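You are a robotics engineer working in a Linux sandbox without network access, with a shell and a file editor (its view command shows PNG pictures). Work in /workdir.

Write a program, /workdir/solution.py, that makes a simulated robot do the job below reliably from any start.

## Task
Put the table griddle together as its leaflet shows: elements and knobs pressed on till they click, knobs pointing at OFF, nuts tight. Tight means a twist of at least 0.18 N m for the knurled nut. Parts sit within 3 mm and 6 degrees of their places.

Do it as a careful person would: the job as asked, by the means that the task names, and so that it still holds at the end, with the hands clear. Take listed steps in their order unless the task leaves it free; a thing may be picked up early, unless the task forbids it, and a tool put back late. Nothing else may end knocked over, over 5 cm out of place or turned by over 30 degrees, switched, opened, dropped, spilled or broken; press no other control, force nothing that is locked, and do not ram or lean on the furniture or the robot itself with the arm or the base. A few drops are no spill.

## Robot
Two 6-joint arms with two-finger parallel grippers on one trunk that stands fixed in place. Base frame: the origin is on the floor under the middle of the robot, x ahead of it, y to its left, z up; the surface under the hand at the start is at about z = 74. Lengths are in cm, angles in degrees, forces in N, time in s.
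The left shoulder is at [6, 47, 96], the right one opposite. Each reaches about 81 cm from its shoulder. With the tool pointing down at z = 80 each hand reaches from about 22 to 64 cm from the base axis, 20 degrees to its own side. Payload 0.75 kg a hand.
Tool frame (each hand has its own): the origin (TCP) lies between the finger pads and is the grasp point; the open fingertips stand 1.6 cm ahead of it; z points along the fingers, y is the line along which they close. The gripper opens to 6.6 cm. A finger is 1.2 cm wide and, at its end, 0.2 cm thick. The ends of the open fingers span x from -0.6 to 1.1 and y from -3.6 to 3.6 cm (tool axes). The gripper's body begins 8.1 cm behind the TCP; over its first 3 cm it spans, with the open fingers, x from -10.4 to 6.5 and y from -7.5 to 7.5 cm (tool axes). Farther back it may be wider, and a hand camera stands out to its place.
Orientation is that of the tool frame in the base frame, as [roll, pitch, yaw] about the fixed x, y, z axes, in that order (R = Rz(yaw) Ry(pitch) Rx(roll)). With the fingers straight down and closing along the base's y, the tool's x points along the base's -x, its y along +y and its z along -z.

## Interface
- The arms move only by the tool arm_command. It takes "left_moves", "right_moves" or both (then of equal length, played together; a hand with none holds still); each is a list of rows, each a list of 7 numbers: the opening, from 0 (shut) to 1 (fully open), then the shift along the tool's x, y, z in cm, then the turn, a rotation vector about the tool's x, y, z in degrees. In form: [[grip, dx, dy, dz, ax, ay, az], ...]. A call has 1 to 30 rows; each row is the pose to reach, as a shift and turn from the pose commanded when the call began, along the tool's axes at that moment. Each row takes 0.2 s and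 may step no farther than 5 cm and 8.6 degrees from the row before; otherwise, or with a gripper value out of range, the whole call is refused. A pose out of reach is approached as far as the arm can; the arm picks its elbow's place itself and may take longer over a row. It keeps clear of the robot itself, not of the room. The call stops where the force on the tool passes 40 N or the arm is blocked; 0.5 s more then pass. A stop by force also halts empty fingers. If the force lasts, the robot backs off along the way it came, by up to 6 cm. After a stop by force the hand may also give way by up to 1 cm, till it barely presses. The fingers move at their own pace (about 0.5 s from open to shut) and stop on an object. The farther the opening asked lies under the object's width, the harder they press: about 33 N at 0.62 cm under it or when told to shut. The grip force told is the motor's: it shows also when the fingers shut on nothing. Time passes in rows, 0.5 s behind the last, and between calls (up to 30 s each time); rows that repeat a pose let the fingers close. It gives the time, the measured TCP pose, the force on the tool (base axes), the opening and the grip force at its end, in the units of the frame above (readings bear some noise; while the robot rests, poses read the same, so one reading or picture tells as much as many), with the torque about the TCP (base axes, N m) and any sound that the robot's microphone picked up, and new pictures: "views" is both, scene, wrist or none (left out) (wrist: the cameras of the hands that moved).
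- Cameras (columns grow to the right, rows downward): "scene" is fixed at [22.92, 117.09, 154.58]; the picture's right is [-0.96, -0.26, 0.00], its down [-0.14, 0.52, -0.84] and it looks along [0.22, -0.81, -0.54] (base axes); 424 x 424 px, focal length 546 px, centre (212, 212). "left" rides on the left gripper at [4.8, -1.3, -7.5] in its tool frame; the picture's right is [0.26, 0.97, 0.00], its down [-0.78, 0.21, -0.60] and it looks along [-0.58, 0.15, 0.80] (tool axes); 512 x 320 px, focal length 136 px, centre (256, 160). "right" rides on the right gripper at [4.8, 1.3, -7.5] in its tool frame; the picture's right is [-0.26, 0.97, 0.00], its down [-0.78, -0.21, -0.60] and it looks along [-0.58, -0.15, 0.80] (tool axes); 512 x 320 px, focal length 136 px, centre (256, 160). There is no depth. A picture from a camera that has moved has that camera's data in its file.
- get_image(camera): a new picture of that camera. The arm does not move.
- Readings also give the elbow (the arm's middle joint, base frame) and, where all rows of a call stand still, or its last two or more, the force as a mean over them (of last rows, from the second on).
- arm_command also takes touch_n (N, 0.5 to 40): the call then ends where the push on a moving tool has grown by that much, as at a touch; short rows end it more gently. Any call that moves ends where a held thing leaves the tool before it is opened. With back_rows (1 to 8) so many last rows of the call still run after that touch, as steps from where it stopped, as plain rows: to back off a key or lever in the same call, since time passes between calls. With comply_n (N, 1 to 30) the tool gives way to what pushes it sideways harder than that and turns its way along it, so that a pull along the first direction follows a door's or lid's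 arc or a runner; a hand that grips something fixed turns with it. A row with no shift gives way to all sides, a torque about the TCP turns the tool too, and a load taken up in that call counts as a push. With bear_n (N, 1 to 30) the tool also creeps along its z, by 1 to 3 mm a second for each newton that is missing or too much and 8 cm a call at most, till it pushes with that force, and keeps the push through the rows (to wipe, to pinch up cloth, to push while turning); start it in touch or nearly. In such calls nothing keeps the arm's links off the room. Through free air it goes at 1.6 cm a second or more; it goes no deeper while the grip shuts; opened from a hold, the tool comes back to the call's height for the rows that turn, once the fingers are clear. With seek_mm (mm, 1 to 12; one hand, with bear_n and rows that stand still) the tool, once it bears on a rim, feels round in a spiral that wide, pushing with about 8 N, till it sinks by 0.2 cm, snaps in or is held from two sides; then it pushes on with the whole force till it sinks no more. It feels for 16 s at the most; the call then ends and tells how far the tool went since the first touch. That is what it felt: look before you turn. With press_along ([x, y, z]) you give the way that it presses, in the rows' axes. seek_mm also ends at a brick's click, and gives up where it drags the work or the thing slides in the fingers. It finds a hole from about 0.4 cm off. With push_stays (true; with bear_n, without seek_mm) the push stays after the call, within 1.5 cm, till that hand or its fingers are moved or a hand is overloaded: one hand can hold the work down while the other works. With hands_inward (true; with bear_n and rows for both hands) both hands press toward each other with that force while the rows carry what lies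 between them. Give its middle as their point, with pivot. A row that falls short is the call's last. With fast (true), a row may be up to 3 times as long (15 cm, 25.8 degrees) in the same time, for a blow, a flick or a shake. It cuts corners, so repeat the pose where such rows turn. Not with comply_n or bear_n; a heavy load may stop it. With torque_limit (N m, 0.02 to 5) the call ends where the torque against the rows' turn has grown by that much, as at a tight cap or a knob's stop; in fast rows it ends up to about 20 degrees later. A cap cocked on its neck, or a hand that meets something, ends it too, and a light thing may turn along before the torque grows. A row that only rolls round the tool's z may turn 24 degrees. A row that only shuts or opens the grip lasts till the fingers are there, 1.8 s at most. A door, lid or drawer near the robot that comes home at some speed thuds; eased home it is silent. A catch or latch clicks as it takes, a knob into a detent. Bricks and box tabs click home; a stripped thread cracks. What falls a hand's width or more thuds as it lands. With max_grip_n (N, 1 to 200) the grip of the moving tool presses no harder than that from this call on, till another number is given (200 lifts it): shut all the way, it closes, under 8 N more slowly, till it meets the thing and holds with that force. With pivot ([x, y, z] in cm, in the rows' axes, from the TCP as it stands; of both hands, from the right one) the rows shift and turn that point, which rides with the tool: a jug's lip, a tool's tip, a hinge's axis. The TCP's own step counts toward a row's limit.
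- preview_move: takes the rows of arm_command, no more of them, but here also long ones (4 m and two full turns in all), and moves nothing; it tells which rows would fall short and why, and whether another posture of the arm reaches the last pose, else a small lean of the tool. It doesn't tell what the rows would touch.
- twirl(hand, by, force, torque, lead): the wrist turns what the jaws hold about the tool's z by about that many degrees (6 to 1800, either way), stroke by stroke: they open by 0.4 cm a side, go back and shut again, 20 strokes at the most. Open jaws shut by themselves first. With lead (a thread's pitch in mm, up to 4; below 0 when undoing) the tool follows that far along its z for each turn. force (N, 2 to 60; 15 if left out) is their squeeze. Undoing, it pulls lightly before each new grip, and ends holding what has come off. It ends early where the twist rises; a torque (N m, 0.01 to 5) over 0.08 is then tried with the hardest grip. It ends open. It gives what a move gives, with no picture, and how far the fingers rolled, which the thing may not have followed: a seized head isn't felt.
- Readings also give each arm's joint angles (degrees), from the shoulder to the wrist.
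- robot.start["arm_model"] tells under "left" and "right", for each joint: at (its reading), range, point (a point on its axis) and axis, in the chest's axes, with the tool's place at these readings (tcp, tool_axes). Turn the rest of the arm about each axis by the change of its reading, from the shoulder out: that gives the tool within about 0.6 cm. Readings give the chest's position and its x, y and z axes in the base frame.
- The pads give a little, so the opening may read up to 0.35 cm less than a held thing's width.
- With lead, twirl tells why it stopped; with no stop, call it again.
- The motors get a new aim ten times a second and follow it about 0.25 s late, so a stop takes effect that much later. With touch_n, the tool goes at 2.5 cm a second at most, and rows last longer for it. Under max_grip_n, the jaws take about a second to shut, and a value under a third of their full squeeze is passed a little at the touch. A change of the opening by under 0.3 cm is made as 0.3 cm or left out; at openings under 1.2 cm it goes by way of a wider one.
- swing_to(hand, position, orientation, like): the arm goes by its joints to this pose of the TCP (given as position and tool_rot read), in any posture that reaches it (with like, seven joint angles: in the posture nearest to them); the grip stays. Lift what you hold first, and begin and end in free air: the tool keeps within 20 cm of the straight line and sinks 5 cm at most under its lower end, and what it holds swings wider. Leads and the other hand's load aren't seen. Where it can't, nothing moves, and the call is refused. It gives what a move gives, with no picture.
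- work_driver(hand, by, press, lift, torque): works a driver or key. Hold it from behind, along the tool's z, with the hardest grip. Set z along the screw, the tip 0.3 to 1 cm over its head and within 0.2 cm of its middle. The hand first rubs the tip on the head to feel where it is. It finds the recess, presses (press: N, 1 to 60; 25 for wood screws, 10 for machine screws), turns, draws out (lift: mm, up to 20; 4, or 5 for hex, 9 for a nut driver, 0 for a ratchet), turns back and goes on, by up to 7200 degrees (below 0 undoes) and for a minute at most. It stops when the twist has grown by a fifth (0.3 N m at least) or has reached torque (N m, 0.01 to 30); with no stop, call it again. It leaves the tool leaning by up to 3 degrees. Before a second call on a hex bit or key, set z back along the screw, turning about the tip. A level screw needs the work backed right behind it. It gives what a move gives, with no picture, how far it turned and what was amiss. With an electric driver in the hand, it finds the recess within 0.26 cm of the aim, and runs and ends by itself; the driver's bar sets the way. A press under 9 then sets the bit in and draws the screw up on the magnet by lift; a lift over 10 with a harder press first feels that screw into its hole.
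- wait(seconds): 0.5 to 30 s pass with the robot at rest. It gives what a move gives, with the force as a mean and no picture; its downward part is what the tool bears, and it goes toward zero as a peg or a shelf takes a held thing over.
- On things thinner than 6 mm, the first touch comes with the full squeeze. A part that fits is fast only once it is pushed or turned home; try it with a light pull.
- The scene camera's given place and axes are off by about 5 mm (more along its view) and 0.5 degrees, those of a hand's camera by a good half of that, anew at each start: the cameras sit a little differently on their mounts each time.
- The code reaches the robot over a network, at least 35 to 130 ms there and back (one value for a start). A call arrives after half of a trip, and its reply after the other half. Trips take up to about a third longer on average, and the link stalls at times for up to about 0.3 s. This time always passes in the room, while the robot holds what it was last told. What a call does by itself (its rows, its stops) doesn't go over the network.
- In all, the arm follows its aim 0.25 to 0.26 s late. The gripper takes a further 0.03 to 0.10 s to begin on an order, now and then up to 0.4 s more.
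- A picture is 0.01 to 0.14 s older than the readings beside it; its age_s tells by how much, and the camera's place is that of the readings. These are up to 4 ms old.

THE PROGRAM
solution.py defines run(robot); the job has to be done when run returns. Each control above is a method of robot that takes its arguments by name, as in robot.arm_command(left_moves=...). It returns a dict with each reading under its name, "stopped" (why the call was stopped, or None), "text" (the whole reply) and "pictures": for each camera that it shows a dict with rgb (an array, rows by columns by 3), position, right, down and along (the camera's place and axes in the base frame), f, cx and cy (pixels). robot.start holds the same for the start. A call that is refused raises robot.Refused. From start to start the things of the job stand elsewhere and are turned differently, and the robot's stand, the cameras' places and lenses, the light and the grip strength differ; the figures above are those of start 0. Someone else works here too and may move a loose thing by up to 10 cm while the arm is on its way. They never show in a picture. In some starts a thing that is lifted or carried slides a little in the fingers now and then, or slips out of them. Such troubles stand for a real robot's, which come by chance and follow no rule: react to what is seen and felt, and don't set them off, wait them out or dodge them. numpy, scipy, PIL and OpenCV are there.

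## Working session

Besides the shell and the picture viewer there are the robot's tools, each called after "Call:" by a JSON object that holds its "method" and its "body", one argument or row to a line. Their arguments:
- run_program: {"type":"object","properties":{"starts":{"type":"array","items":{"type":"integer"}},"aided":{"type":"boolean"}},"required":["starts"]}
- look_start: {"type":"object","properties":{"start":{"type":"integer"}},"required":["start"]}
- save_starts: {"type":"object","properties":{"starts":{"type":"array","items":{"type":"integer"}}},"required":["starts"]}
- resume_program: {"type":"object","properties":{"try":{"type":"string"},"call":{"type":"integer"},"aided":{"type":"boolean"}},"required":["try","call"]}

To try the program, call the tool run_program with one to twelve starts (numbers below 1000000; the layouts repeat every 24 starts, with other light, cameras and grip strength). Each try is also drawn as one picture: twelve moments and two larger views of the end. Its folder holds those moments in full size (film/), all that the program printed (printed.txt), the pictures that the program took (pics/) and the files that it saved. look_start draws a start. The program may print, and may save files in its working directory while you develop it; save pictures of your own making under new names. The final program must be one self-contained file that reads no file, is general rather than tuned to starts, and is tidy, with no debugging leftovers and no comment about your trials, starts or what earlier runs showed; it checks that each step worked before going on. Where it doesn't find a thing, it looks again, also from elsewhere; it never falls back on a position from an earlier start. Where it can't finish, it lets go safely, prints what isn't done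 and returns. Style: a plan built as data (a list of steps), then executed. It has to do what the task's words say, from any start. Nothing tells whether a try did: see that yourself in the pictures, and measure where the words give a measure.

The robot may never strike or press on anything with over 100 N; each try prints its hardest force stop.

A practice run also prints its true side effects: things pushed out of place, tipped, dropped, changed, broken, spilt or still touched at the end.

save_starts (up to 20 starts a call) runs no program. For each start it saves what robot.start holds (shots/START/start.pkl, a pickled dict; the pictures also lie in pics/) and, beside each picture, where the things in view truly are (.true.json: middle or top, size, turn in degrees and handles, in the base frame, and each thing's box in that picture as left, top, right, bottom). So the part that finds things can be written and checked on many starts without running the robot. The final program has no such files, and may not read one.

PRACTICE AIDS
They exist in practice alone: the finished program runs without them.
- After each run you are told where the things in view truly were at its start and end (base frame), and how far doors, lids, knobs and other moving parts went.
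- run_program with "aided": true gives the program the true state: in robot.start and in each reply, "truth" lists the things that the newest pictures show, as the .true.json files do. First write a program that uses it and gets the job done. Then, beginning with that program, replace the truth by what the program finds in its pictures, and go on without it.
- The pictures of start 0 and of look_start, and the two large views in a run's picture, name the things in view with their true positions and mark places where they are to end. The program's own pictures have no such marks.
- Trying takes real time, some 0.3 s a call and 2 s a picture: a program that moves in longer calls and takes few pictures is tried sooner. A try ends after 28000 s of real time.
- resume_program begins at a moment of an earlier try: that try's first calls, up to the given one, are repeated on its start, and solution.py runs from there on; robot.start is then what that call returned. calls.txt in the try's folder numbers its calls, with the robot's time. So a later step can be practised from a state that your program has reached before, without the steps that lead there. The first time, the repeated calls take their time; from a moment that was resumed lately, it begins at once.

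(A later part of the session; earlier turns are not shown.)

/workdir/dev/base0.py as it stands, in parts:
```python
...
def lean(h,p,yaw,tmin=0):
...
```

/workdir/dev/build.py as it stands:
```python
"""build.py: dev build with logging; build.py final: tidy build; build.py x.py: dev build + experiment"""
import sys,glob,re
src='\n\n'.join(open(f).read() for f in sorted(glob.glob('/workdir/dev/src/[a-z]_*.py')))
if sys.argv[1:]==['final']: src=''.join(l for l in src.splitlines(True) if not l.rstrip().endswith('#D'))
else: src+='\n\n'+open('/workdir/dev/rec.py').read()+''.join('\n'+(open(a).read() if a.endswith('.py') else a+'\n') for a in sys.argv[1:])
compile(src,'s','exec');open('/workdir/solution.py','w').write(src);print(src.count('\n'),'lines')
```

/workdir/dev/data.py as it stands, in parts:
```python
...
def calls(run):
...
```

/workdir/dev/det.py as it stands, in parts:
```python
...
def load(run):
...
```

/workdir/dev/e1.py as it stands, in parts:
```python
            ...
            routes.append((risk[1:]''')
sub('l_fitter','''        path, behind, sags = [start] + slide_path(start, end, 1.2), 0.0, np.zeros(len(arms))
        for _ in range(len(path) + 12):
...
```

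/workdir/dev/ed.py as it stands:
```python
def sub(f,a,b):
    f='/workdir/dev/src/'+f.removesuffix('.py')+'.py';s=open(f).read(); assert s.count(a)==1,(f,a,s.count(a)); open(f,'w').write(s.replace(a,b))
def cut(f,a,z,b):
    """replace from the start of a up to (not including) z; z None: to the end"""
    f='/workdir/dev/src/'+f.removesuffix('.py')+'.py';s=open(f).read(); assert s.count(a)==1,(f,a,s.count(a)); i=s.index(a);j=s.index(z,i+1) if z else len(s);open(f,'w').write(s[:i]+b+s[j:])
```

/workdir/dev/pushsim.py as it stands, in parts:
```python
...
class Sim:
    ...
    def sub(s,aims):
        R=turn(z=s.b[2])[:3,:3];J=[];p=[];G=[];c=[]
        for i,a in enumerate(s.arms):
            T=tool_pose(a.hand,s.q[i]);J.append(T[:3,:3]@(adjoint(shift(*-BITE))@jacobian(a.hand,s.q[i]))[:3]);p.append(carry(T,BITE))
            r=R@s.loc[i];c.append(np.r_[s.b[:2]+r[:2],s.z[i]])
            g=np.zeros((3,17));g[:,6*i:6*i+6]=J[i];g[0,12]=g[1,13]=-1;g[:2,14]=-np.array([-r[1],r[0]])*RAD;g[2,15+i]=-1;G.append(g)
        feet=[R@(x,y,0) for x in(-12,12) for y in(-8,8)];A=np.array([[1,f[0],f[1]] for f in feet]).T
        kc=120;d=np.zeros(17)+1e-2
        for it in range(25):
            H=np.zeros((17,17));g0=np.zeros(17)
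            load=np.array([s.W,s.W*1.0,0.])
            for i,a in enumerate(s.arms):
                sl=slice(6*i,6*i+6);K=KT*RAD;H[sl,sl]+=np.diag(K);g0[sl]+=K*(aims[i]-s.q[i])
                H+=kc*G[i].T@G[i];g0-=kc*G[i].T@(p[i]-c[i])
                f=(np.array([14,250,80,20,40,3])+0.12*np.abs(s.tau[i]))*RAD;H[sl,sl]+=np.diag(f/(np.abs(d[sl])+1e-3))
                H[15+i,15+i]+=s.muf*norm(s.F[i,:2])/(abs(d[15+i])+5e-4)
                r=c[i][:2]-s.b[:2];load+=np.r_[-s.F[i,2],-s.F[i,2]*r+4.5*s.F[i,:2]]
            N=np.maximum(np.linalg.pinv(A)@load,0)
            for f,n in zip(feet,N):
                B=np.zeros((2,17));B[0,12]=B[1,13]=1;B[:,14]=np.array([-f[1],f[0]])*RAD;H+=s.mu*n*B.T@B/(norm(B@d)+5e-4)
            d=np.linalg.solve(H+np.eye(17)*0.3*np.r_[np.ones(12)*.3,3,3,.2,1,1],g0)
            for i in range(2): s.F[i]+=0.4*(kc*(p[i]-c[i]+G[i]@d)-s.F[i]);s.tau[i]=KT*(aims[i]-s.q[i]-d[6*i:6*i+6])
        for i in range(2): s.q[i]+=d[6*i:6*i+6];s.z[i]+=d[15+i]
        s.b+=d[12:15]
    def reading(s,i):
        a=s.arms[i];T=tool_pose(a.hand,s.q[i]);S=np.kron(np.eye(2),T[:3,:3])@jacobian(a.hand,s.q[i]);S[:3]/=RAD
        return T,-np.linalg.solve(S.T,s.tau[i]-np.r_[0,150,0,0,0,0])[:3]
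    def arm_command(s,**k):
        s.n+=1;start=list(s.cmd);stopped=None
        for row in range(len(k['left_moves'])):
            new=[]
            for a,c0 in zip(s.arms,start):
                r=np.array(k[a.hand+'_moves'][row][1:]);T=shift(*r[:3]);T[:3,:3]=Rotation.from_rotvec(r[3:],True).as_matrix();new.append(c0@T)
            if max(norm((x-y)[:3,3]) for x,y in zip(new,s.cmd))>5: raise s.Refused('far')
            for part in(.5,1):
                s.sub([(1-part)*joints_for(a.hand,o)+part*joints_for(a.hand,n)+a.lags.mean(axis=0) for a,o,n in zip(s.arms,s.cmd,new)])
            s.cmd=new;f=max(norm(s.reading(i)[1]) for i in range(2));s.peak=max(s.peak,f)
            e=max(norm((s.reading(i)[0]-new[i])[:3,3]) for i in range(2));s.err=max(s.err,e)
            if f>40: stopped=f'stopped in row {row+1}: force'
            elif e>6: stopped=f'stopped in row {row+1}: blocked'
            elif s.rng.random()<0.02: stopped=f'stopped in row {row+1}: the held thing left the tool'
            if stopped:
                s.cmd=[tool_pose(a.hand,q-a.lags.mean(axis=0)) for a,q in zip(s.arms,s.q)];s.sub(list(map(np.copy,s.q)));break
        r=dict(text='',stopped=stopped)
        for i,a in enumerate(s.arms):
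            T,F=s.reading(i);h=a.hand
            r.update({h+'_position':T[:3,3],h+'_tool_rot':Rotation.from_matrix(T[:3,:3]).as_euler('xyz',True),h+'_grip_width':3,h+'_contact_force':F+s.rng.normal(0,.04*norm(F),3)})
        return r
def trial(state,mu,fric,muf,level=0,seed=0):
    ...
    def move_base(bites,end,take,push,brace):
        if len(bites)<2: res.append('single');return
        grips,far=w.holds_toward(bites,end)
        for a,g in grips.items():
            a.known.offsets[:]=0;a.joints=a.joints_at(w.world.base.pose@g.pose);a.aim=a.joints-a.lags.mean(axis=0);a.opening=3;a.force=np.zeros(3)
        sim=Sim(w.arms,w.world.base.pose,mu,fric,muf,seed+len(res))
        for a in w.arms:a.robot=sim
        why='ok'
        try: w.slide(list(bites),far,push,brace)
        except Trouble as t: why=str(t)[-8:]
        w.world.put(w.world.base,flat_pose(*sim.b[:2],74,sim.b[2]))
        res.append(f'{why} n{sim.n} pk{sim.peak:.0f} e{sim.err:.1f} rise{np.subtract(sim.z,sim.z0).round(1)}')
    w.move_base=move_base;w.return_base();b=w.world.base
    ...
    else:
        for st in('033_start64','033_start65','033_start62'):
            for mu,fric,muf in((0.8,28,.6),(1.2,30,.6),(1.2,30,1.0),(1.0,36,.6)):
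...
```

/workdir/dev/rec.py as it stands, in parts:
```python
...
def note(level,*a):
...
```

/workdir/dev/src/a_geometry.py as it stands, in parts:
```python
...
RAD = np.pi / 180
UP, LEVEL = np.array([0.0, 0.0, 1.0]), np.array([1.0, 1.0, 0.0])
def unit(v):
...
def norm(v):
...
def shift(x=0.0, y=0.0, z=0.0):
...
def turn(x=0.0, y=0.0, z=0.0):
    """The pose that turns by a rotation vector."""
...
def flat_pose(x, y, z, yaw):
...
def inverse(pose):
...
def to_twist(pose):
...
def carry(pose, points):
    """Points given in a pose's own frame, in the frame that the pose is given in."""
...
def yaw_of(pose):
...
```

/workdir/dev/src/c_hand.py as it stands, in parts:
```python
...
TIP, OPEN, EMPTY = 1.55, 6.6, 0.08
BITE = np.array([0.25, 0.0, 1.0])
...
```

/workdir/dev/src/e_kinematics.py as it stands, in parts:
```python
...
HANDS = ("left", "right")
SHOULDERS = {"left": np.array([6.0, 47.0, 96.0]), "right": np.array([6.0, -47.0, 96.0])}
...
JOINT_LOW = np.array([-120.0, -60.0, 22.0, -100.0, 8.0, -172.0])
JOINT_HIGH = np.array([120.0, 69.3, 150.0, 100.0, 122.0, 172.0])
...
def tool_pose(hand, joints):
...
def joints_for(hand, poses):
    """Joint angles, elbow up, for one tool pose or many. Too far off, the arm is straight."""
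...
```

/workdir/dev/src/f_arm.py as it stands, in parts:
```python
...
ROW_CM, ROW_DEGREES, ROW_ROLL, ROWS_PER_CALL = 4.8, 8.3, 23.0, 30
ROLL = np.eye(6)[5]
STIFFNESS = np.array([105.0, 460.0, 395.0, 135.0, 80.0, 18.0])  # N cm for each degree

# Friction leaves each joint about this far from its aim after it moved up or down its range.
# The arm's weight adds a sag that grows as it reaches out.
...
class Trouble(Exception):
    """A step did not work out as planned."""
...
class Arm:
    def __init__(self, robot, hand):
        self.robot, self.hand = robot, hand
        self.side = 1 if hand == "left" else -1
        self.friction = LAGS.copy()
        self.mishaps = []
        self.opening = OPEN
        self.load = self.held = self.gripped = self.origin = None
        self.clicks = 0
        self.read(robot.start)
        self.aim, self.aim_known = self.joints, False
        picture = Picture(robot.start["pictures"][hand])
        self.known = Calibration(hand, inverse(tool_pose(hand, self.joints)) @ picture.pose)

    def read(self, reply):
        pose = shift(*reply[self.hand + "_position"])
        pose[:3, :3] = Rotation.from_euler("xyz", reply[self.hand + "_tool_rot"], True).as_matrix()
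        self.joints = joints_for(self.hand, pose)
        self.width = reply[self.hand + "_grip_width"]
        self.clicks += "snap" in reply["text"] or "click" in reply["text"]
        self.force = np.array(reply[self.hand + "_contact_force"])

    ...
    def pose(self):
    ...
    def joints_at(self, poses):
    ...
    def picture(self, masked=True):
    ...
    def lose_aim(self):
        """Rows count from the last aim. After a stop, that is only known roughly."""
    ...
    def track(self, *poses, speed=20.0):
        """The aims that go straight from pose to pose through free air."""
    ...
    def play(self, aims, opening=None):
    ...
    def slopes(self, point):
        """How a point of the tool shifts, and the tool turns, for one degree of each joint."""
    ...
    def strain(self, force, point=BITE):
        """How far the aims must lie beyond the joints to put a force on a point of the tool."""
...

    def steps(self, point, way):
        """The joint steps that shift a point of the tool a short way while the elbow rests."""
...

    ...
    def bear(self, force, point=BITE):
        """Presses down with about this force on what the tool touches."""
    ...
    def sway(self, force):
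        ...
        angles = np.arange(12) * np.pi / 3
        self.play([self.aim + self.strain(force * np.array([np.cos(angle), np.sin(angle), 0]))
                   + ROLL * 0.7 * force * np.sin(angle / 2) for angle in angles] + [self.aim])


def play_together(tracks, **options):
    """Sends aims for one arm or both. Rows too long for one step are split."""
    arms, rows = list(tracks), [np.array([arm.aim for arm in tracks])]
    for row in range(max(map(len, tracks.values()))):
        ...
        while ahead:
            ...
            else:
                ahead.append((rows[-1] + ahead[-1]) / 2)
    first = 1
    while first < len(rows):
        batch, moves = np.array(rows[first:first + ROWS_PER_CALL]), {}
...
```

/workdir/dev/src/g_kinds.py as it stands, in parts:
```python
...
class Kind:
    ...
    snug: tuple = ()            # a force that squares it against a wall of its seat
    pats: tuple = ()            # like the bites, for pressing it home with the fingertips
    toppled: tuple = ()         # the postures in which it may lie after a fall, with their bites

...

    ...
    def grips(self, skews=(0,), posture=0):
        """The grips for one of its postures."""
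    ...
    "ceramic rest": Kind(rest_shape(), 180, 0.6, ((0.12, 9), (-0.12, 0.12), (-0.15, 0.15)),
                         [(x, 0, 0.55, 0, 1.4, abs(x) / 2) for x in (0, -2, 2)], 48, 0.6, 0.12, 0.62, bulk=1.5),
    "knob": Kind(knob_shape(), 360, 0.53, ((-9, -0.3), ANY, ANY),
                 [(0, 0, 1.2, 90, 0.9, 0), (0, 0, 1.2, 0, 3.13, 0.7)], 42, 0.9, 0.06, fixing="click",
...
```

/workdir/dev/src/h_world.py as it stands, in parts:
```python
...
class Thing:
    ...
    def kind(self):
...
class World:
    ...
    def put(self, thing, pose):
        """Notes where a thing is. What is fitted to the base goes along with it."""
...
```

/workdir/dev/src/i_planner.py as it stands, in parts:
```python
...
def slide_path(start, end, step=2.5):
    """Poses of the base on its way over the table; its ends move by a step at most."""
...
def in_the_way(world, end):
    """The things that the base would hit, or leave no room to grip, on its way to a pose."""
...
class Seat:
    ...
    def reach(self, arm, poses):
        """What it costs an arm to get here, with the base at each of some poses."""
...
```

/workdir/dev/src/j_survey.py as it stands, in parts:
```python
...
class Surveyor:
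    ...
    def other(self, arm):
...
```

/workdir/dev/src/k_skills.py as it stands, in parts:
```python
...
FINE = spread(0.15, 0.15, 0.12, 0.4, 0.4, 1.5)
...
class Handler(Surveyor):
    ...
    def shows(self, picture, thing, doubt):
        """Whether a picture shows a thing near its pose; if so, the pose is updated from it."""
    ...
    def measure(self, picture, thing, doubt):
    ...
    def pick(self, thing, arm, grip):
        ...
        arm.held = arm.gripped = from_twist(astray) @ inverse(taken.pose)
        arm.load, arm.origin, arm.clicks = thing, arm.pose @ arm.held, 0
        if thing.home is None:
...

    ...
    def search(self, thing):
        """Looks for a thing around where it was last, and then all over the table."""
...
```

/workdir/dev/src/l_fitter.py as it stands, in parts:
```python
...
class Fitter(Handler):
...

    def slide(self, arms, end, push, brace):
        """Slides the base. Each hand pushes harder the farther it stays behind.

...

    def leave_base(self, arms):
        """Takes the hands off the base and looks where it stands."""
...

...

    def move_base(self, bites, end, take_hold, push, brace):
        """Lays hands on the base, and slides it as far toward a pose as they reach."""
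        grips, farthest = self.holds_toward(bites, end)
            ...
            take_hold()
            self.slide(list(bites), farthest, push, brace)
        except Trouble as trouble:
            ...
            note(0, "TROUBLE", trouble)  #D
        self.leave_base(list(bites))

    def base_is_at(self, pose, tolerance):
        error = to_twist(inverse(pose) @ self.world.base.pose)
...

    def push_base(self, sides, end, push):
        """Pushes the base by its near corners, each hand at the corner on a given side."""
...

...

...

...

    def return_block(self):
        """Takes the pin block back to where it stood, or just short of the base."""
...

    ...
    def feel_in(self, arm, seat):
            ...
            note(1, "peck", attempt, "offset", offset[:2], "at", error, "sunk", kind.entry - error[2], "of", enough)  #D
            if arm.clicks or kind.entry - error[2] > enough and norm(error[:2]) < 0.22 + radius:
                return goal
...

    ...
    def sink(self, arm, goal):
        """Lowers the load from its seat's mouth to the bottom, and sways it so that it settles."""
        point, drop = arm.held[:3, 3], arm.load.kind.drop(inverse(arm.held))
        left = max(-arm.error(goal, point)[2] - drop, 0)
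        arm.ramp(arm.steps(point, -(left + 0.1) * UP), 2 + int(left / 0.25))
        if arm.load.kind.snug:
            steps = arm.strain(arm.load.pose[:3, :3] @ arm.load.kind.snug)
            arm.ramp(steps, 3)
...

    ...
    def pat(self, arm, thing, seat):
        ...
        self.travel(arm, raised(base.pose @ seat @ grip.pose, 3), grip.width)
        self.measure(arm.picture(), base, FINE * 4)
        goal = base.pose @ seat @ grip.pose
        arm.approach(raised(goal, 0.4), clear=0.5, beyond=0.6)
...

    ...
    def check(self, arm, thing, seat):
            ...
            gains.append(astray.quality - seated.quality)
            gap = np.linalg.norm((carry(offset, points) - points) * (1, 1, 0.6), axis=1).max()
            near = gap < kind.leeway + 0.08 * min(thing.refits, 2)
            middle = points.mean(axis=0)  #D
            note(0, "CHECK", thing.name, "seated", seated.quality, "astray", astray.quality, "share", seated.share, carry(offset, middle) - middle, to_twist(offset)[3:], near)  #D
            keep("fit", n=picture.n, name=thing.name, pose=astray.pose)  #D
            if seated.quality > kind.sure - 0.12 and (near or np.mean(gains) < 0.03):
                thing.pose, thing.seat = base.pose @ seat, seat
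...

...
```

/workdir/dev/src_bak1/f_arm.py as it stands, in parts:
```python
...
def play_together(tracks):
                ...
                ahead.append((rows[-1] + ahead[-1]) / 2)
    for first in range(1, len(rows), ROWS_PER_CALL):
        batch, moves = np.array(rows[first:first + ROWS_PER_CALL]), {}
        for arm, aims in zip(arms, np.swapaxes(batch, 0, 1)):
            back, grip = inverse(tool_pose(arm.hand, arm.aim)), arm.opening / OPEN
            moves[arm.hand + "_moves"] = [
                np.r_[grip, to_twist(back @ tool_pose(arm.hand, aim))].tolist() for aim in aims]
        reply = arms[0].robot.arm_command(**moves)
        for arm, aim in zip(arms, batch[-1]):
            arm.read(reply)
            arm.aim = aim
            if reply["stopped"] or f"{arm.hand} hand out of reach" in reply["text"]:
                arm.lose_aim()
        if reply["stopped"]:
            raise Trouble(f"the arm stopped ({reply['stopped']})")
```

```bash
cd /workdir/dev; cp -r src src_bak2; python - <<'E'
from ed import *
sub('f_arm','[105.0, 460.0, 395.0, 135.0, 80.0, 18.0]','[105.0, 460.0, 395.0, 135.0, 240.0, 18.0]')
sub('f_arm','''    def steps(self, point, way):''','''    def lean(self, force):
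        """The strain for a sideways force. The wrist is given more, against its friction."""
        return self.strain(force) * (1, 1, 1, 1, 3, 1)

    def steps(self, point, way):''')
sub('f_arm','self.aim + self.strain(force * np.array','self.aim + self.lean(force * np.array')
sub('f_arm','''

def play_together(''','''
    def rub(self, force):
        """Leans one way and then the other in a light touch, and presses down at each end."""
        self.bear(2)
        strokes = ((0.5, 0), (1, 0), (1, 0), (1, 0), (1, 4), (1, 8), (1, 8), (0.5, 2), (0, 0))
        self.play([self.aim + self.lean(side * part * force) + self.strain(-down * UP)
                   for side in (1, -1) for part, down in strokes])


def play_together(''')
sub('f_arm','''        self.clicks += "snap" in reply["text"] or "click" in reply["text"]
''','''        for sound in re.findall(r"\\b(?:snap|click|pop)\\b", reply["text"]):
            self.clicked = sound != "pop"
''')
import re,glob
for f in glob.glob('src/*.py'):
    s=open(f).read();t=s.replace('self.clicks = 0','self.clicked = False').replace('arm.clicks = thing, arm.pose @ arm.held, 0','arm.clicked = thing, arm.pose @ arm.held, False').replace('arm.clicks','arm.clicked')
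    if t!=s: open(f,'w').write(t)
cut('f_arm','''    first = 1
''',None,'''    for first in range(1, len(rows), ROWS_PER_CALL):
        batch, moves = np.array(rows[first:first + ROWS_PER_CALL]), {}
        for arm, aims in zip(arms, np.swapaxes(batch, 0, 1)):
            back, grip = inverse(tool_pose(arm.hand, arm.aim)), min(arm.opening / OPEN, 1.0)
            moves[arm.hand + "_moves"] = [
                np.r_[grip, to_twist(back @ tool_pose(arm.hand, aim))].tolist() for aim in aims]
        reply = arms[0].robot.arm_command(**moves, **options)
        for arm, aim in zip(arms, batch[-1]):
            arm.read(reply)
            arm.aim = aim
            if reply["stopped"] or f"{arm.hand} hand out of reach" in reply["text"]:
                arm.lose_aim()
        # A call also ends where open fingers come off a thing that both have touched; that does no harm.
        came_off = re.search(r"row (\\d+).*left the tool", reply["stopped"] or "")
        if came_off and all(arm.opening for arm in arms):
            left = rows[first + int(came_off[1]):] or rows[-1:]
            return play_together(dict(zip(arms, np.swapaxes(left, 0, 1))), **options)
        if reply["stopped"]:
            raise Trouble(f"the arm stopped ({reply['stopped']})")
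''')
sub('g_kinds','''    pats: tuple = ()  ''','''    rub: tuple = ()             # a force that slides it along its seat, in case one end lies on the rim
    pats: tuple = ()  ''')
sub('g_kinds','''48, 0.6, 0.12, 0.62, bulk=1.5),''','''48, 0.6, 0.12, 0.62,
                         leeway=0.28, bulk=1.5, rub=(5, 0, 0)),''')
sub('l_fitter','steps = arm.strain(arm.load.pose[:3, :3] @ arm.load.kind.snug)','steps = arm.lean(axes @ kind.snug)')
sub('l_fitter','''        point, drop = arm.held[:3, 3], arm.load.kind.drop(inverse(arm.held))
''','''        kind, axes = arm.load.kind, arm.load.pose[:3, :3]
        point, drop = arm.held[:3, 3], kind.drop(inverse(arm.held))
''')
sub('l_fitter','''        if arm.load.kind.snug:
''','''        if kind.rub:
            arm.rub(axes @ kind.rub)
            note(1, "rub", -arm.error(goal, point), arm.force)  #D
            arm.bear(6)
        if kind.snug:
''')
sub('l_fitter','''        self.measure(arm.picture(), base, FINE * 4)
        goal = base.pose''','''        self.shows(arm.picture(), base, FINE * 4)
        goal = base.pose''')
sub('l_fitter','''            gap = np.linalg.norm((carry(offset, points) - points) * (1, 1, 0.6), axis=1).max()
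            near = gap < kind.leeway + 0.08 * min(thing.refits, 2)
''','''            gaps = carry(offset, points) - points
            gaps[:, 2] *= np.where(gaps[:, 2] > 0, 0.6, 0.4)
            near = np.linalg.norm(gaps, axis=1).max() < kind.leeway + 0.05 * min(thing.refits, 2)
''')
sub('l_fitter','(near or np.mean(gains) < 0.03):','(near or len(gains) > bool(kind.rub) and np.mean(gains) < 0.03):')
cut('l_fitter','    def slide(self','    def leave_base','''    def slide(self, arms, end, push, squeeze):
        """Slides the base. A hand pushes harder the farther it stays behind, and lifts if it bears down.

        Squeeze is the force with which it also presses away from its shoulder.
        """
        base = self.world.base
        start = flat_pose(*base.pose[:3, 3], yaw_of(base.pose))
        holds = [inverse(start) @ arm.pose for arm in arms]
        points = np.array([arm.pose[:3, 3] for arm in arms])
        ways = unit((carry(end @ inverse(start), points) - points) * LEVEL)
        outward = unit((points - [SHOULDERS[arm.hand] for arm in arms]) * LEVEL)
        forces = push * ways + squeeze * np.cross(ways, np.cross(outward, ways))
        path, pace, halts, errors = [start] + slide_path(start, end, 0.6), 1, 0, 0 * ways
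        while halts < 12:
            path = path[pace:] or path[-1:]
            tracks = {}
            for arm, hold, force, error in zip(arms, holds, forces, errors):
                force[:2] *= min(1, 4.9 / norm(arm.slopes(BITE)[:2] @ arm.lean(force)))
                aim = (arm.joints_at(path[0] @ hold) - arm.lags.mean(axis=0)
                       + arm.lean(force + 14 * min(error[2] + 0.6, 0) * UP))
                tracks[arm] = np.linspace(arm.aim, np.clip(aim, JOINT_LOW, JOINT_HIGH), 5)[1:]
            play_together(tracks)
            errors = np.array([arm.error(path[0] @ hold, BITE)[:3] for arm, hold in zip(arms, holds)])
            lags, loads = (errors * ways).sum(axis=1, keepdims=True), np.array([arm.force for arm in arms])
            note(2, "slide", len(path), *[np.r_[e, f.round(1), arm.force.round()] for arm, e, f in zip(arms, errors, forces)])  #D
            self.world.put(base, shift(*-errors.mean(axis=0) * LEVEL) @ path[0])
            if len(path) == 1 and lags.max() < 0.6:
                break
            aside = (errors * LEVEL - lags * ways).mean(axis=0) * (len(arms) - 1)
            efforts = np.linalg.norm(loads, axis=1, keepdims=True)
            excess = np.maximum(efforts - 29, 0)
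            pace = 0 if lags.max() > 1.2 or efforts.max() > 33 else 1 if efforts.max() > 20 else 2
            halts += pace == 0 or len(path) == 1
            forces = forces + (1.8 * lags + 0.25 * excess.sum() - 0.6 * excess) * ways + 1.8 * aside
            forces[:, 2] = np.clip(forces[:, 2] + 0.3 * loads[:, 2], 0, 12)

''')
sub('l_fitter','take_hold, push, brace):','take_hold, push, squeeze):')
sub('l_fitter','farthest, push, brace)','farthest, push, squeeze)')
cut('l_fitter','    def push_base(self','    def return_block','''    def push_base(self, arms, edge, end, push, squeeze):
        """Pushes the base by the corners of its near edge (1) or far edge (-1), each hand on its own side."""
        base = self.world.base
        facing = np.sign(base.pose[1, 0])

        def take_hold():
            play_together({arm: arm.track(shift(*base.pose[:3, :3] @ (arm.side, edge, 0) * -0.6 * facing) @ arm.pose,
                                          speed=2) for arm in arms})

        near = set(in_the_way(self.world, base.pose))
        ends = [pose for pose in slide_path(base.pose, end, 1.0) if near >= set(in_the_way(self.world, pose))]
        bites = {arm: [(14.4 * arm.side * facing, 10.15 * edge * facing, 3.8, 45 * arm.side * edge, 1.7, 0)]
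                 for arm in arms}
        if ends:
            self.move_base(bites, ends[-1], take_hold, push, squeeze)

    def return_base(self):
        """Pushes the base back, steering it so that both hands share the load.

        Where it stands askew, the end that is ahead is first drawn level with the other.
        """
        base = self.world.base
        facing = np.sign(base.pose[1, 0])
        for attempt in range(0 if base.home is None else 6):
            way = (base.home - base.pose)[:3, 3] * LEVEL
            now, then = (yaw_of(pose) - 90 * facing for pose in (base.pose, base.home))
            bearing, most = np.arctan2(way[1], way[0]) / RAD, 18 - 3 * attempt
            swing = then + np.clip(bearing - then, -24, 24) / 2 - now
            course = turn(z=np.clip(bearing, now + swing / 2 - most, now + swing / 2 + most))[:3, 0]
            if way @ course < 2.5:
                return
            if abs(now) > 12 and swing * np.sign(now) < -8 and way[0] > 6 and attempt % 2 == 0:
                arm = self.arms[int(now > 0)]
                pivot = shift(-12 * arm.side * facing)
                self.push_base([arm], -1, base.pose @ pivot @ turn(z=3 * np.sign(now) - now) @ inverse(pivot), 9.0, 0.0)
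            else:
                self.push_base(self.arms, 1, shift(*course * (way @ course)) @ base.pose @ turn(z=swing), 9.0, 3.0)

''')
s=open('pushsim.py').read()
s=s.replace("+a.lags.mean(axis=0) for a,o,n in","+a.lags.mean(axis=0)-(0,.4,0,0,0,0) for a,o,n in")
s=s.replace("H[15+i,15+i]+=s.muf*norm(s.F[i,:2])/(abs(d[15+i])+5e-4)","H[15+i,15+i]+=s.muf*norm(s.F[i,:2])/(abs(d[15+i])+5e-4);g0[15+i]+=.2*norm(s.F[i,:2])")
s=s.replace("range(2)","range(len(s.arms))").replace("k['left_moves']","k[s.arms[0].hand+'_moves']").replace("        if len(bites)<2: res.append('single');return\n","").replace("Sim(w.arms,","Sim(list(grips),")
s=s.replace("return T,-np.linalg.solve(S.T,s.tau[i]-np.r_[0,150,0,0,0,0])[:3]","return T,-s.F[i]*1.1+(0,0,2)")
s=s.replace("        for a,g in grips.items():","        if not grips: res.append('NOGRIP');return\n        for a,g in grips.items():")
s=s.replace("rise{np.subtract(sim.z,sim.z0).round(1)}","r{np.subtract(sim.z,sim.z0).max():.1f} {sim.b.round().astype(int)}")
s=s[:s.index("        for st in(")]+'''        for st in os.environ['R'].split():
            for mu,fric,muf in((0.8,28,.5),(1.2,33,.5)):
                trial(f'../runs/{st}/state_23.pkl',mu,fric,muf,-1)
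'''
open('pushsim.py','w').write(s)
E
grep -n "clicks" src/*.py; timeout 300 python pushsim.py 033_start65 1.1 30 0.5 | grep -v inf | sed 's/  */ /g; s/\[ /[/g' | cut -c1-150 | awk 'NR<12||NR%4==0' | head -24; (R="033_start64 033_start65 033_start62 030_start49" timeout 500 python pushsim.py > o1 & R="031_start54 032_start57 032_start58 032_start60 029_start51" timeout 500 python pushsim.py > o2; wait; cat o1 o2| sed 's/  */ /g; s/\[ /[/g')
```

```text
src/l_fitter.py:327:        """Presses straight down, harder and harder until it clicks."""
src/l_fitter.py:335:        """Presses a part home with the fingertips: until it clicks, or swaying until it lies flat."""
hold left 1.71 [-14.4 -10.15 4.57] 24.0
hold left 1.68 [-14.4 -10.15 4.57] 24.0
hold right 5.34 [14.4 -10.15 4.52] 18.0
slide 43 [0.24 0.16 0.02 9.5 0.6 0. -12. 2. 5. ] [0.4 0.05 0.01 8. 4.5 0. -15. -12. 4. ]
slide 41 [0.87 0.44 0.01 9.9 0.8 1.5 -14. 3. 4. ] [1.37 0.28 0.06 8.7 4.8 1.1 -24. -19. 10. ]
slide 41 [0.11 0.08 0. 12.2 1.6 2.7 -15. 2. 4. ] [0.96 -0.03 -0.02 10.1 5.1 4. -19. -13. -1. ]
slide 40 [-0.62 -0.26 -0.02 12.5 1.5 3.9 -11. 1. 1. ] [0.65 -0.34 -0.04 11.7 5.4 3.8 -19. -11. -0. ]
slide 39 [-1.06 -0.4 -0.06 11.6 0.5 4.3 -9. 1. -0. ] [0.42 -0.48 -0.04 12.8 5.2 3.8 -21. -11. 0. ]
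slide 38 [-0.99 -0.19 -0.13 9.8 -0.7 4.2 -7. 2. -0. ] [0.26 -0.27 -0.03 13.4 4.9 3.9 -20. -13. 3. ]
slide 37 [-0.82 0.02 -0.2 8.2 -1.5 4.2 -5. 1. 0. ] [0.23 -0.06 -0.03 13.7 4.9 4.6 -20. -16. 1. ]
slide 36 [-0.63 0.19 -0.26 6.9 -1.8 4.3 -5. 1. 0. ] [0.26 0.09 -0.02 14. 5.1 4.9 -25. -16. 4. ]
slide 35 [-0.56 0.33 -0.38 6.1 -1.7 4.4 -4. -1. 1. ] [-0.06 0.25 -0.05 14. 5.5 6.1 -20. -16. -2. ]
slide 31 [-0.16 0.37 -0.75 3.8 0.6 5.5 -3. -2. 1. ] [-0.3 0.23 -0.06 11.8 8.1 6.6 -19. -19. 1. ]
slide 27 [0.15 0.2 -0.86 3.7 2.5 7. -5. -1. 1. ] [-0.14 0.03 -0.09 10.1 9.4 6.7 -19. -21. 0. ]
slide 23 [0.23 0.04 -0.88 5.4 3.4 9. -9. 1. 2. ] [-0.07 -0.14 -0.11 9.1 9.2 5.9 -17. -19. -1. ]
slide 19 [0.12 -0.03 -0.9 6.9 3.2 10.8 -11. 2. 1. ] [-0.09 -0.2 -0.13 8.5 8.2 4.3 -17. -17. -1. ]
slide 15 [-0.01 0. -0.93 7.5 2.6 11.8 -13. 2. 0. ] [-0.08 -0.14 -0.14 7.8 7.3 3.5 -17. -17. 1. ]
slide 11 [-0.05 0.11 -0.97 7.3 2.5 12. -10. 1. -0. ] [-0.12 -0.03 -0.17 7. 7. 4.1 -16. -16. 1. ]
slide 7 [-0.05 0.11 -1. 7.2 3. 12. -11. 0. 1. ] [-0.11 -0.03 -0.19 6. 7.2 4.1 -17. -18. -1. ]
slide 3 [-0.01 0.12 -1.01 7. 3.5 12. -10. 1. 1. ] [-0.14 -0.04 -0.21 5. 7.3 4. -13. -18. -2. ]
033_start64 | 0.8 | 28 | 0.5 | [0.1 -0. ] | 2 | ok n17 pk21 e4.2 r0.2 [55 -5 -87]
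033_start64 | 1.2 | 33 | 0.5 | [0. -0.1] | 2 | ok n29 pk34 e5.4 r0.3 [55 -5 -87]
033_start65 | 0.8 | 28 | 0.5 | [1.7 -5.5] | 12 | ok n46 pk30 e4.4 r1.0 [53 3 -75]
033_start65 | 1.2 | 33 | 0.5 | [1.6 -5.5] | 12 | ok n49 pk34 e5.3 r1.0 [53 3 -74]
033_start62 | 0.8 | 28 | 0.5 | [0.1 -0.3] | 3 | NOGRIP | ok n18 pk23 e5.7 r0.4 [55 4 98]
033_start62 | 1.2 | 33 | 0.5 | [-5.7 -0.3] | 13 | NOGRIP | blocked) n5 pk29 e6.0 r0.0 [45 2 109] | NOGRIP | blocked) n6 pk25 e6.0 r0.1 [47 3 109] | NOGRIP | blocked) n6 pk24 e6.0 r0.1 [49 4 108]
030_start49 | 0.8 | 28 | 0.5 | [0.3 -0.8] | 12 | ok n13 pk17 e2.7 r0.2 [34 -9 96] | ok n38 pk34 e5.4 r0.9 [54 0 104]
030_start49 | 1.2 | 33 | 0.5 | [0.1 -3.8] | 12 | ok n13 pk19 e3.0 r0.2 [34 -9 95] | blocked) n3 pk37 e6.1 r0.0 [34 -9 95] | blocked) n3 pk37 e6.2 r0.0 [34 -9 95] | ok n41 pk35 e5.7 r0.5 [54 -3 104]
031_start54 | 0.8 | 28 | 0.5 | [0.1 -0.5] | 12 | ok n13 pk17 e2.6 r0.2 [35 -9 -84] | ok n27 pk34 e5.4 r0.6 [52 -2 -83]
031_start54 | 1.2 | 33 | 0.5 | [0.7 -2.7] | 12 | ok n13 pk18 e2.9 r0.2 [35 -9 -85] | blocked) n3 pk39 e6.1 r0.0 [35 -9 -85] | blocked) n3 pk38 e6.1 r0.0 [36 -9 -85] | ok n32 pk37 e5.8 r0.3 [52 -5 -83]
032_start57 | 0.8 | 28 | 0.5 | [-0. -0.1] | 10 | ok n9 pk16 e2.1 r0.2 [35 -7 -85] | ok n28 pk32 e4.9 r0.6 [53 -1 -80]
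032_start57 | 1.2 | 33 | 0.5 | [0.1 -0.5] | 10 | ok n9 pk17 e2.1 r0.2 [35 -7 -85] | blocked) n3 pk38 e6.0 r0.0 [35 -7 -86] | ok n38 pk37 e6.0 r0.6 [53 -1 -80]
032_start58 | 0.8 | 28 | 0.5 | [2. -4.6] | 12 | ok n39 pk32 e4.4 r0.9 [53 4 -80]
032_start58 | 1.2 | 33 | 0.5 | [2. -4.5] | 12 | ok n41 pk38 e5.5 r0.9 [53 4 -80]
032_start60 | 0.8 | 28 | 0.5 | [0. -0.1] | 8 | ok n7 pk16 e1.8 r0.2 [35 -5 -86] | ok n24 pk27 e4.4 r0.3 [51 0 -83]
032_start60 | 1.2 | 33 | 0.5 | [0. -0.1] | 8 | ok n7 pk17 e1.8 r0.2 [35 -5 -86] | ok n31 pk35 e5.3 r0.4 [51 0 -83]
029_start51 | 0.8 | 28 | 0.5 | [-5.9 -0.1] | 10 | ok n12 pk17 e2.2 r0.1 [38 -12 95] | blocked) n5 pk21 e6.0 r0.1 [42 -12 96] | blocked) n4 pk18 e6.0 r0.1 [45 -11 96] | blocked) n4 pk18 e6.1 r0.1 [47 -11 98] | blocked) n3 pk18 e6.0 r0.0 [48 -11 99] | blocked) n2 pk18 e6.1 r0.0 [49 -11 100]
029_start51 | 1.2 | 33 | 0.5 | [-16.2 -0.9] | 6 | ok n12 pk18 e2.5 r0.1 [38 -12 95] | blocked) n3 pk34 e6.2 r0.0 [38 -12 95] | blocked) n2 pk34 e6.0 r0.0 [38 -12 95] | blocked) n3 pk34 e6.2 r0.0 [38 -12 95] | blocked) n2 pk34 e6.0 r0.0 [38 -12 95] | blocked) n2 pk34 e6.0 r0.0 [39 -12 95]
```

```bash
cd /workdir/dev; cat > t.py <<'E'
from lib import *
def tw(row):
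    s=shift(*row[1:4]);s[:3,:3]=Rotation.from_rotvec(row[4:],True).as_matrix();return s
for run in ('030_start49','032_start57','032_start60','033_start62','033_start65','031_start54'):
  L=calls(run)
  for h in HANDS:
    cmd=None;best=(0,);bj=(0,)
    for n,k,r in L:
        if n.startswith('data') or n in('get_image','start'): continue
        pose=shift(*r[h+'_position']);pose[:3,:3]=Rotation.from_euler('xyz',r[h+'_tool_rot'],True).as_matrix()
        if n=='swing_to' and k['hand']==h:
            cmd=shift(*k['position']);cmd[:3,:3]=Rotation.from_euler('xyz',k['orientation'],True).as_matrix()
        elif n=='twirl' and k['hand']==h: cmd=None
        elif n=='arm_command' and h+'_moves' in k:
            if r['stopped']:
                if 'blocked' in r['stopped'] and h in r['stopped'] and cmd is not None:
                    i=int(re.search(r'row (\d+)',r['stopped'])[1]);c=cmd@tw(k[h+'_moves'][i-1])
                    print(run,h,r['n'],'BLOCKED row',i,'before',round(norm((cmd-last)[:3,3]),2),'now',round(norm((c-pose)[:3,3]),2),(joints_for(h,c)-joints_for(h,pose)).round(1),'rot',norm(to_twist(inverse(pose)@c)[3:]).round(1),'moved',norm((pose-last)[:3,3]).round(2))
                cmd=pose
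            elif cmd is not None:
                cmd=cmd@tw(k[h+'_moves'][-1]);e=norm((cmd-pose)[:3,3]);d=joints_for(h,cmd)-joints_for(h,pose)
                if e>best[0]: best=(round(e,2),r['n'],d.round(1),norm(to_twist(inverse(pose)@cmd)[3:]).round(1))
        last=pose
    print(run,h,'max free',*best)
E
python t.py | sed 's/  */ /g; s/\[ /[/g'
```

```text
Traceback (most recent call last):
  File "/workdir/dev/t.py", line 22, in <module>
    if e>best[0]: best=(round(e,2),r['n'],d.round(1),norm(to_twist(inverse(pose)@cmd)[3:]).round(1))
                                                     ^^^^^^^^^^^^^^^^^^^^^^^^^^^^^^^^^^^^^^^^^^^
AttributeError: 'float' object has no attribute 'round'
```

```bash
cd /workdir/dev; sed -i 's/^from lib import \*/from lib import *\nnorm=np.linalg.norm/' t.py; python t.py | sed 's/  */ /g; s/\[ /[/g'
```

```text
030_start49 left 609 BLOCKED row 14 before 0.45 now 0.65 [0.6 -0.7 0.4 0.1 -0.4 -13.7] rot 14.3 moved 0.59
030_start49 left 966 BLOCKED row 4 before 5.92 now 7.17 [7.8 -1.3 0.3 2.6 -1.5 3.1] rot 4.5 moved 0.74
030_start49 left max free 6.78 1009 [6.9 0.2 -0.9 2.5 -0.7 -1.3] 7.3
030_start49 right 949 BLOCKED row 3 before 8.16 now 8.92 [-8.1 -1. -0.3 -2.1 -0.5 -4. ] rot 5.3 moved 0.34
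030_start49 right 983 BLOCKED row 4 before 7.94 now 8.95 [-7.8 -0.5 -0.1 -1.7 -0.9 -2.4] rot 5.9 moved 0.15
030_start49 right max free 8.16 948 [-7.4 -1. -0.5 -1.8 -0.4 -3.2] 5.2
032_start57 left 881 BLOCKED row 4 before 6.18 now 6.87 [7.4 -1. -1.3 2.3 -0.5 -1.9] rot 8.7 moved 0.1
032_start57 left max free 6.18 880 [6.5 -1.1 -1.4 2. -0.2 -1.6] 7.7
032_start57 right max free 4.66 329 [0.1 2.7 1.9 0.9 1.4 -0.1] 6.0
032_start60 left 948 BLOCKED row 4 before 6.33 now 7.14 [8.2 -0.3 -2.2 2.1 0.1 0.2] rot 7.3 moved 0.96
032_start60 left max free 6.33 947 [7.2 -0.8 -1.5 2. -0.2 -2.1] 8.5
032_start60 right max free 4.43 389 [-0.1 2.4 2.1 0.9 1.4 -0.3] 6.0
033_start62 left max free 6.63 1018 [0.1 2.8 3. 1.5 2.9 -0.6] 8.7
033_start62 right max free 5.23 991 [-0.1 2.8 1.8 0.9 2.7 -0.2] 7.3
033_start65 left max free 5.39 969 [6. -1.3 -0.5 1.8 -1.1 -1.6] 7.6
033_start65 right max free 5.75 388 [-0.2 2.9 1.7 1.9 2.6 -0.3] 7.2
031_start54 left max free 6.6 916 [6.6 -0.8 -2. 1.9 -2.3 -2.1] 9.3
031_start54 right max free 7.01 897 [-5.7 -1.4 -0.3 -1.5 -1.9 -0.9] 6.6
```

```bash
cd /workdir/dev; python - <<'E'
from ed import *
sub('l_fitter','''                force[:2] *= min(1, 4.9 / norm(arm.slopes(BITE)[:2] @ arm.lean(force)))
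''','''                force[:2] /= max(1, abs(arm.lean(force)[0]) / WAIST_STRAIN, norm(force[:2]) / 20)
''')
sub('l_fitter','''                tracks[arm] = np.linspace(arm.aim, np.clip(aim, JOINT_LOW, JOINT_HIGH), 5)[1:]
''','''                aim[0] = np.clip(aim[0], arm.joints[0] - WAIST_STRAIN, arm.joints[0] + WAIST_STRAIN)
                tracks[arm] = np.linspace(arm.aim, np.clip(aim, JOINT_LOW, JOINT_HIGH), 5)[1:]
''')
sub('f_arm','''  # N cm for each degree
''','''  # N cm for each degree
WAIST_STRAIN = 6.7  # the waist's motor gives out a little beyond this many degrees
''')
sub('l_fitter','''            pace = 0 if lags.max() > 1.2 or efforts.max() > 33 else 1 if efforts.max() > 20 else 2
''','''            pace = sum(lags.max() < lag and efforts.max() < effort for lag, effort in ((1.2, 32), (0.3, 20)))
''')
sub('l_fitter','''        """Lays hands on the base, and slides it as far toward a pose as they reach."""''','''        """Lays hands on the base and slides it as far toward a pose as they reach, if they do at all."""''')
sub('l_fitter','''        if not grips:
            return
''','''        if not grips:
            return False
''')
sub('l_fitter','''        self.leave_base(list(bites))
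''','''        self.leave_base(list(bites))
        return True
''')
sub('l_fitter','''        if ends:
            self.move_base(bites, ends[-1], take_hold, push, squeeze)
''','''        return bool(ends) and self.move_base(bites, ends[-1], take_hold, push, squeeze)
''')
cut('l_fitter','''            if abs(now) > 12 and swing''','''    def return_block''','''            arm, askew = self.arms[int(now > 0)], abs(now) > 12 and swing * np.sign(now) < -8 and way[0] > 6
            pivot = shift(-12 * arm.side * facing)
            level = base.pose @ pivot @ turn(z=3 * np.sign(now) - now) @ inverse(pivot)
            if not (askew and attempt % 2 == 0 and self.push_base([arm], -1, level, 9.0, 0.0)):
                self.push_base(self.arms, 1, shift(*course * (way @ course)) @ base.pose @ turn(z=swing), 9.0, 3.0)

''')
s=open('pushsim.py').read()
s=s.replace("e=max(norm((s.reading(i)[0]-new[i])[:3,3]) for","e=max(abs(joints_for(s.arms[i].hand,new[i])[0]-s.q[i][0]) for").replace("e>6:","e>7.4:")
open('pushsim.py','w').write(s)
E
(R="033_start64 033_start65 033_start62 030_start49" timeout 500 python pushsim.py > o1 & R="031_start54 032_start57 032_start58 029_start51" timeout 500 python pushsim.py > o2; wait; cat o1 o2| sed 's/  */ /g; s/\[ /[/g'); timeout 300 python pushsim.py 029_start51 1.2 33 0.5 | grep -v inf | sed 's/  */ /g; s/\[ /[/g' | cut -c1-150 | sed -n 14,34p
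```

```text
033_start64 | 0.8 | 28 | 0.5 | [0.1 -0. ] | 2 | ok n19 pk20 e3.7 r0.2 [55 -5 -87]
033_start64 | 1.2 | 33 | 0.5 | [0. -0.1] | 2 | ok n29 pk31 e4.8 r0.3 [55 -5 -87]
033_start65 | 0.8 | 28 | 0.5 | [1.7 -5.5] | 12 | ok n46 pk28 e4.7 r1.0 [53 3 -75]
033_start65 | 1.2 | 33 | 0.5 | [1.6 -5.5] | 12 | ok n51 pk34 e5.5 r1.0 [53 3 -74]
033_start62 | 0.8 | 28 | 0.5 | [0.1 -0.2] | 3 | NOGRIP | ok n21 pk23 e5.9 r0.4 [55 4 98]
033_start62 | 1.2 | 33 | 0.5 | [0.1 -0.2] | 3 | NOGRIP | ok n30 pk27 e6.6 r0.5 [55 4 98]
030_start49 | 0.8 | 28 | 0.5 | [0.8 -3.4] | 9 | ok n13 pk17 e3.1 r0.2 [34 -9 96] | ok n34 pk28 e5.5 r0.3 [49 -3 75] | ok n22 pk29 e5.9 r0.8 [54 -2 101]
030_start49 | 1.2 | 33 | 0.5 | [0.9 -3.9] | 9 | ok n13 pk19 e3.4 r0.2 [34 -9 95] | ok n37 pk31 e6.5 r0.3 [49 -4 74] | ok n27 pk33 e6.7 r0.8 [54 -3 101]
031_start54 | 0.8 | 28 | 0.5 | [0.7 -4.1] | 12 | ok n13 pk17 e2.9 r0.2 [35 -9 -84] | ok n23 pk26 e5.8 r0.3 [47 -7 -113] | ok n26 pk29 e6.4 r0.7 [53 -6 -83]
031_start54 | 1.2 | 33 | 0.5 | [1. -4.4] | 12 | ok n13 pk18 e3.3 r0.2 [35 -9 -85] | ok n34 pk30 e6.3 r0.3 [48 -7 -113] | ok n30 pk30 e6.6 r0.8 [53 -6 -83]
032_start57 | 0.8 | 28 | 0.5 | [1. -2.] | 10 | ok n9 pk16 e2.2 r0.2 [35 -7 -85] | ok n27 pk24 e5.3 r0.2 [50 -3 -99] | ok n16 pk28 e4.9 r0.8 [54 -3 -80]
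032_start57 | 1.2 | 33 | 0.5 | [1. -1.7] | 11 | ok n9 pk17 e2.2 r0.2 [35 -7 -85] | ok n32 pk31 e6.4 r0.3 [50 -3 -99] | ok n29 pk32 e6.8 r0.8 [54 -2 -80]
032_start58 | 0.8 | 28 | 0.5 | [2. -4.5] | 12 | ok n40 pk29 e4.9 r0.9 [53 4 -80]
032_start58 | 1.2 | 33 | 0.5 | [2. -4.5] | 12 | ok n43 pk36 e5.8 r0.9 [53 4 -80]
029_start51 | 0.8 | 28 | 0.5 | [0.5 -2.4] | 11 | ok n12 pk17 e2.4 r0.1 [38 -12 95] | ok n30 pk29 e6.4 r0.8 [51 -14 58] | ok n27 pk26 e6.5 r0.7 [55 -14 101]
029_start51 | 1.2 | 33 | 0.5 | [0.8 -2.9] | 11 | ok n12 pk18 e2.7 r0.1 [38 -12 95] | ok n41 pk29 e6.6 r0.9 [51 -14 59] | ok n37 pk28 e6.7 r0.9 [56 -14 101]
slide 37 [0.47 0.19 -0.01 9.2 -1.9 0. -12. 8. 2. ] [-0.01 -0.01 0.03 6.7 6. 0. -14. -13. 7. ]
slide 36 [1.02 0.31 0. 10.1 -1.7 0.5 -16. 8. 3. ] [0.1 0.09 0.03 6.7 6.1 2. -15. -14. 6. ]
slide 35 [1.55 0.43 0. 11.9 -1.4 1.5 -21. 6. 3. ] [0.2 0.18 0.03 6.9 6.5 3.9 -16. -14. 6. ]
slide 35 [1.49 0.42 -0. 14.8 -0.8 2.6 -19. 10. 2. ] [0.18 0.16 0.01 7.2 7. 5.6 -17. -14. 4. ]
slide 35 [1.37 0.37 -0.01 15.5 -0.3 3.3 -20. 10. 3. ] [0.13 0.11 -0. 7.5 7.6 6.9 -16. -13. 3. ]
slide 35 [1.16 0.28 -0.01 15.3 0.1 4.1 -19. 9. 3. ] [0.05 0.03 -0.02 7.7 8. 7.7 -14. -14. -0. ]
slide 34 [1.23 0.16 -0.02 15.2 0.4 5. -20. 10. 1. ] [0. -0.08 -0.12 7.8 8.2 7.6 -14. -12. -4. ]
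slide 34 [0.68 -0.1 -0.03 15.3 0.6 5.4 -20. 11. -1. ] [-0.14 -0.31 -0.19 7.7 8.1 6.4 -12. -10. -3. ]
slide 33 [0.69 -0.24 -0.04 15.4 0.4 5.2 -20. 13. -1. ] [-0.16 -0.43 -0.27 7.4 7.5 5.4 -12. -11. -3. ]
slide 32 [0.6 -0.34 -0.04 15.7 0.1 5. -21. 15. 1. ] [-0.26 -0.52 -0.32 7. 6.6 4.6 -10. -8. -2. ]
slide 31 [0.41 -0.43 -0.04 15.9 -0.3 5.4 -22. 16. 2. ] [-0.37 -0.59 -0.41 6.5 5.4 3.9 -9. -6. -2. ]
slide 30 [0.17 -0.52 -0.05 16.3 -0.7 5.9 -25. 14. 1. ] [-0.47 -0.66 -0.53 5.7 4.1 3.4 -6. -4. -1. ]
slide 29 [-0.15 -0.62 -0.06 16.6 -1.3 6.2 -23. 16. -0. ] [-0.55 -0.72 -0.66 4.8 2.5 3.2 -5. -1. 0. ]
slide 28 [-0.48 -0.69 -0.07 16.4 -2. 6.1 -21. 15. -2. ] [-0.59 -0.76 -0.77 3.8 0.8 3.2 -3. 2. 1. ]
slide 27 [-0.54 -0.64 -0.07 15.6 -2.8 5.5 -23. 16. -2. ] [-0.56 -0.72 -0.8 2.7 -1. 3.5 -0. 4. 1. ]
slide 26 [-0.48 -0.54 -0.07 14.6 -3.5 5. -23. 17. 0. ] [-0.5 -0.61 -0.81 1.7 -2.8 3.8 2. 6. 2. ]
slide 25 [-0.37 -0.41 -0.08 13.8 -4.1 5.1 -22. 18. -0. ] [-0.44 -0.46 -0.82 0.7 -4.2 4.3 2. 7. 1. ]
slide 24 [-0.23 -0.28 -0.09 13.1 -4.5 5. -22. 17. 3. ] [-0.36 -0.32 -0.82 -0.1 -5.4 4.7 3. 7. 2. ]
slide 23 [-0.13 -0.16 -0.1 12.7 -4.8 5.9 -20. 19. -5. ] [-0.28 -0.19 -0.81 -0.7 -6.2 5.2 3. 7. 3. ]
slide 22 [0. -0.05 -0.1 12.4 -4.9 4.5 -19. 16. 0. ] [-0.19 -0.07 -0.81 -1.1 -6.7 6. 2. 7. 2. ]
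slide 21 [0.07 0.04 -0.11 12.4 -4.9 4.5 -22. 17. -1. ] [-0.12 0.03 -0.81 -1.4 -6.9 6.7 1. 6. 3. ]
```

```bash
cd /workdir/dev; sed -i "s/{sim.b.round().astype(int)}')/{sim.b.round().astype(int)}');return True/" pushsim.py; R="030_start49 029_start51" timeout 500 python pushsim.py | sed 's/  */ /g; s/\[ /[/g'; python build.py; python -m pyflakes ../solution.py 2>&1 | head
```

```text
030_start49 | 0.8 | 28 | 0.5 | [0.3 -0.8] | 12 | ok n13 pk17 e3.1 r0.2 [34 -9 96] | ok n40 pk29 e5.4 r0.8 [54 1 104]
030_start49 | 1.2 | 33 | 0.5 | [0.5 -1.2] | 12 | ok n13 pk19 e3.4 r0.2 [34 -9 95] | ok n45 pk38 e6.5 r0.9 [54 0 104]
029_start51 | 0.8 | 28 | 0.5 | [0.1 0. ] | 1 | ok n12 pk17 e2.4 r0.1 [38 -12 95] | ok n20 pk20 e6.0 r0.2 [55 -11 91]
029_start51 | 1.2 | 33 | 0.5 | [0. -0.1] | 1 | ok n12 pk18 e2.7 r0.1 [38 -12 95] | ok n34 pk33 e6.5 r0.3 [55 -11 91]
2737 lines
python3.13: No module named pyflakes
```

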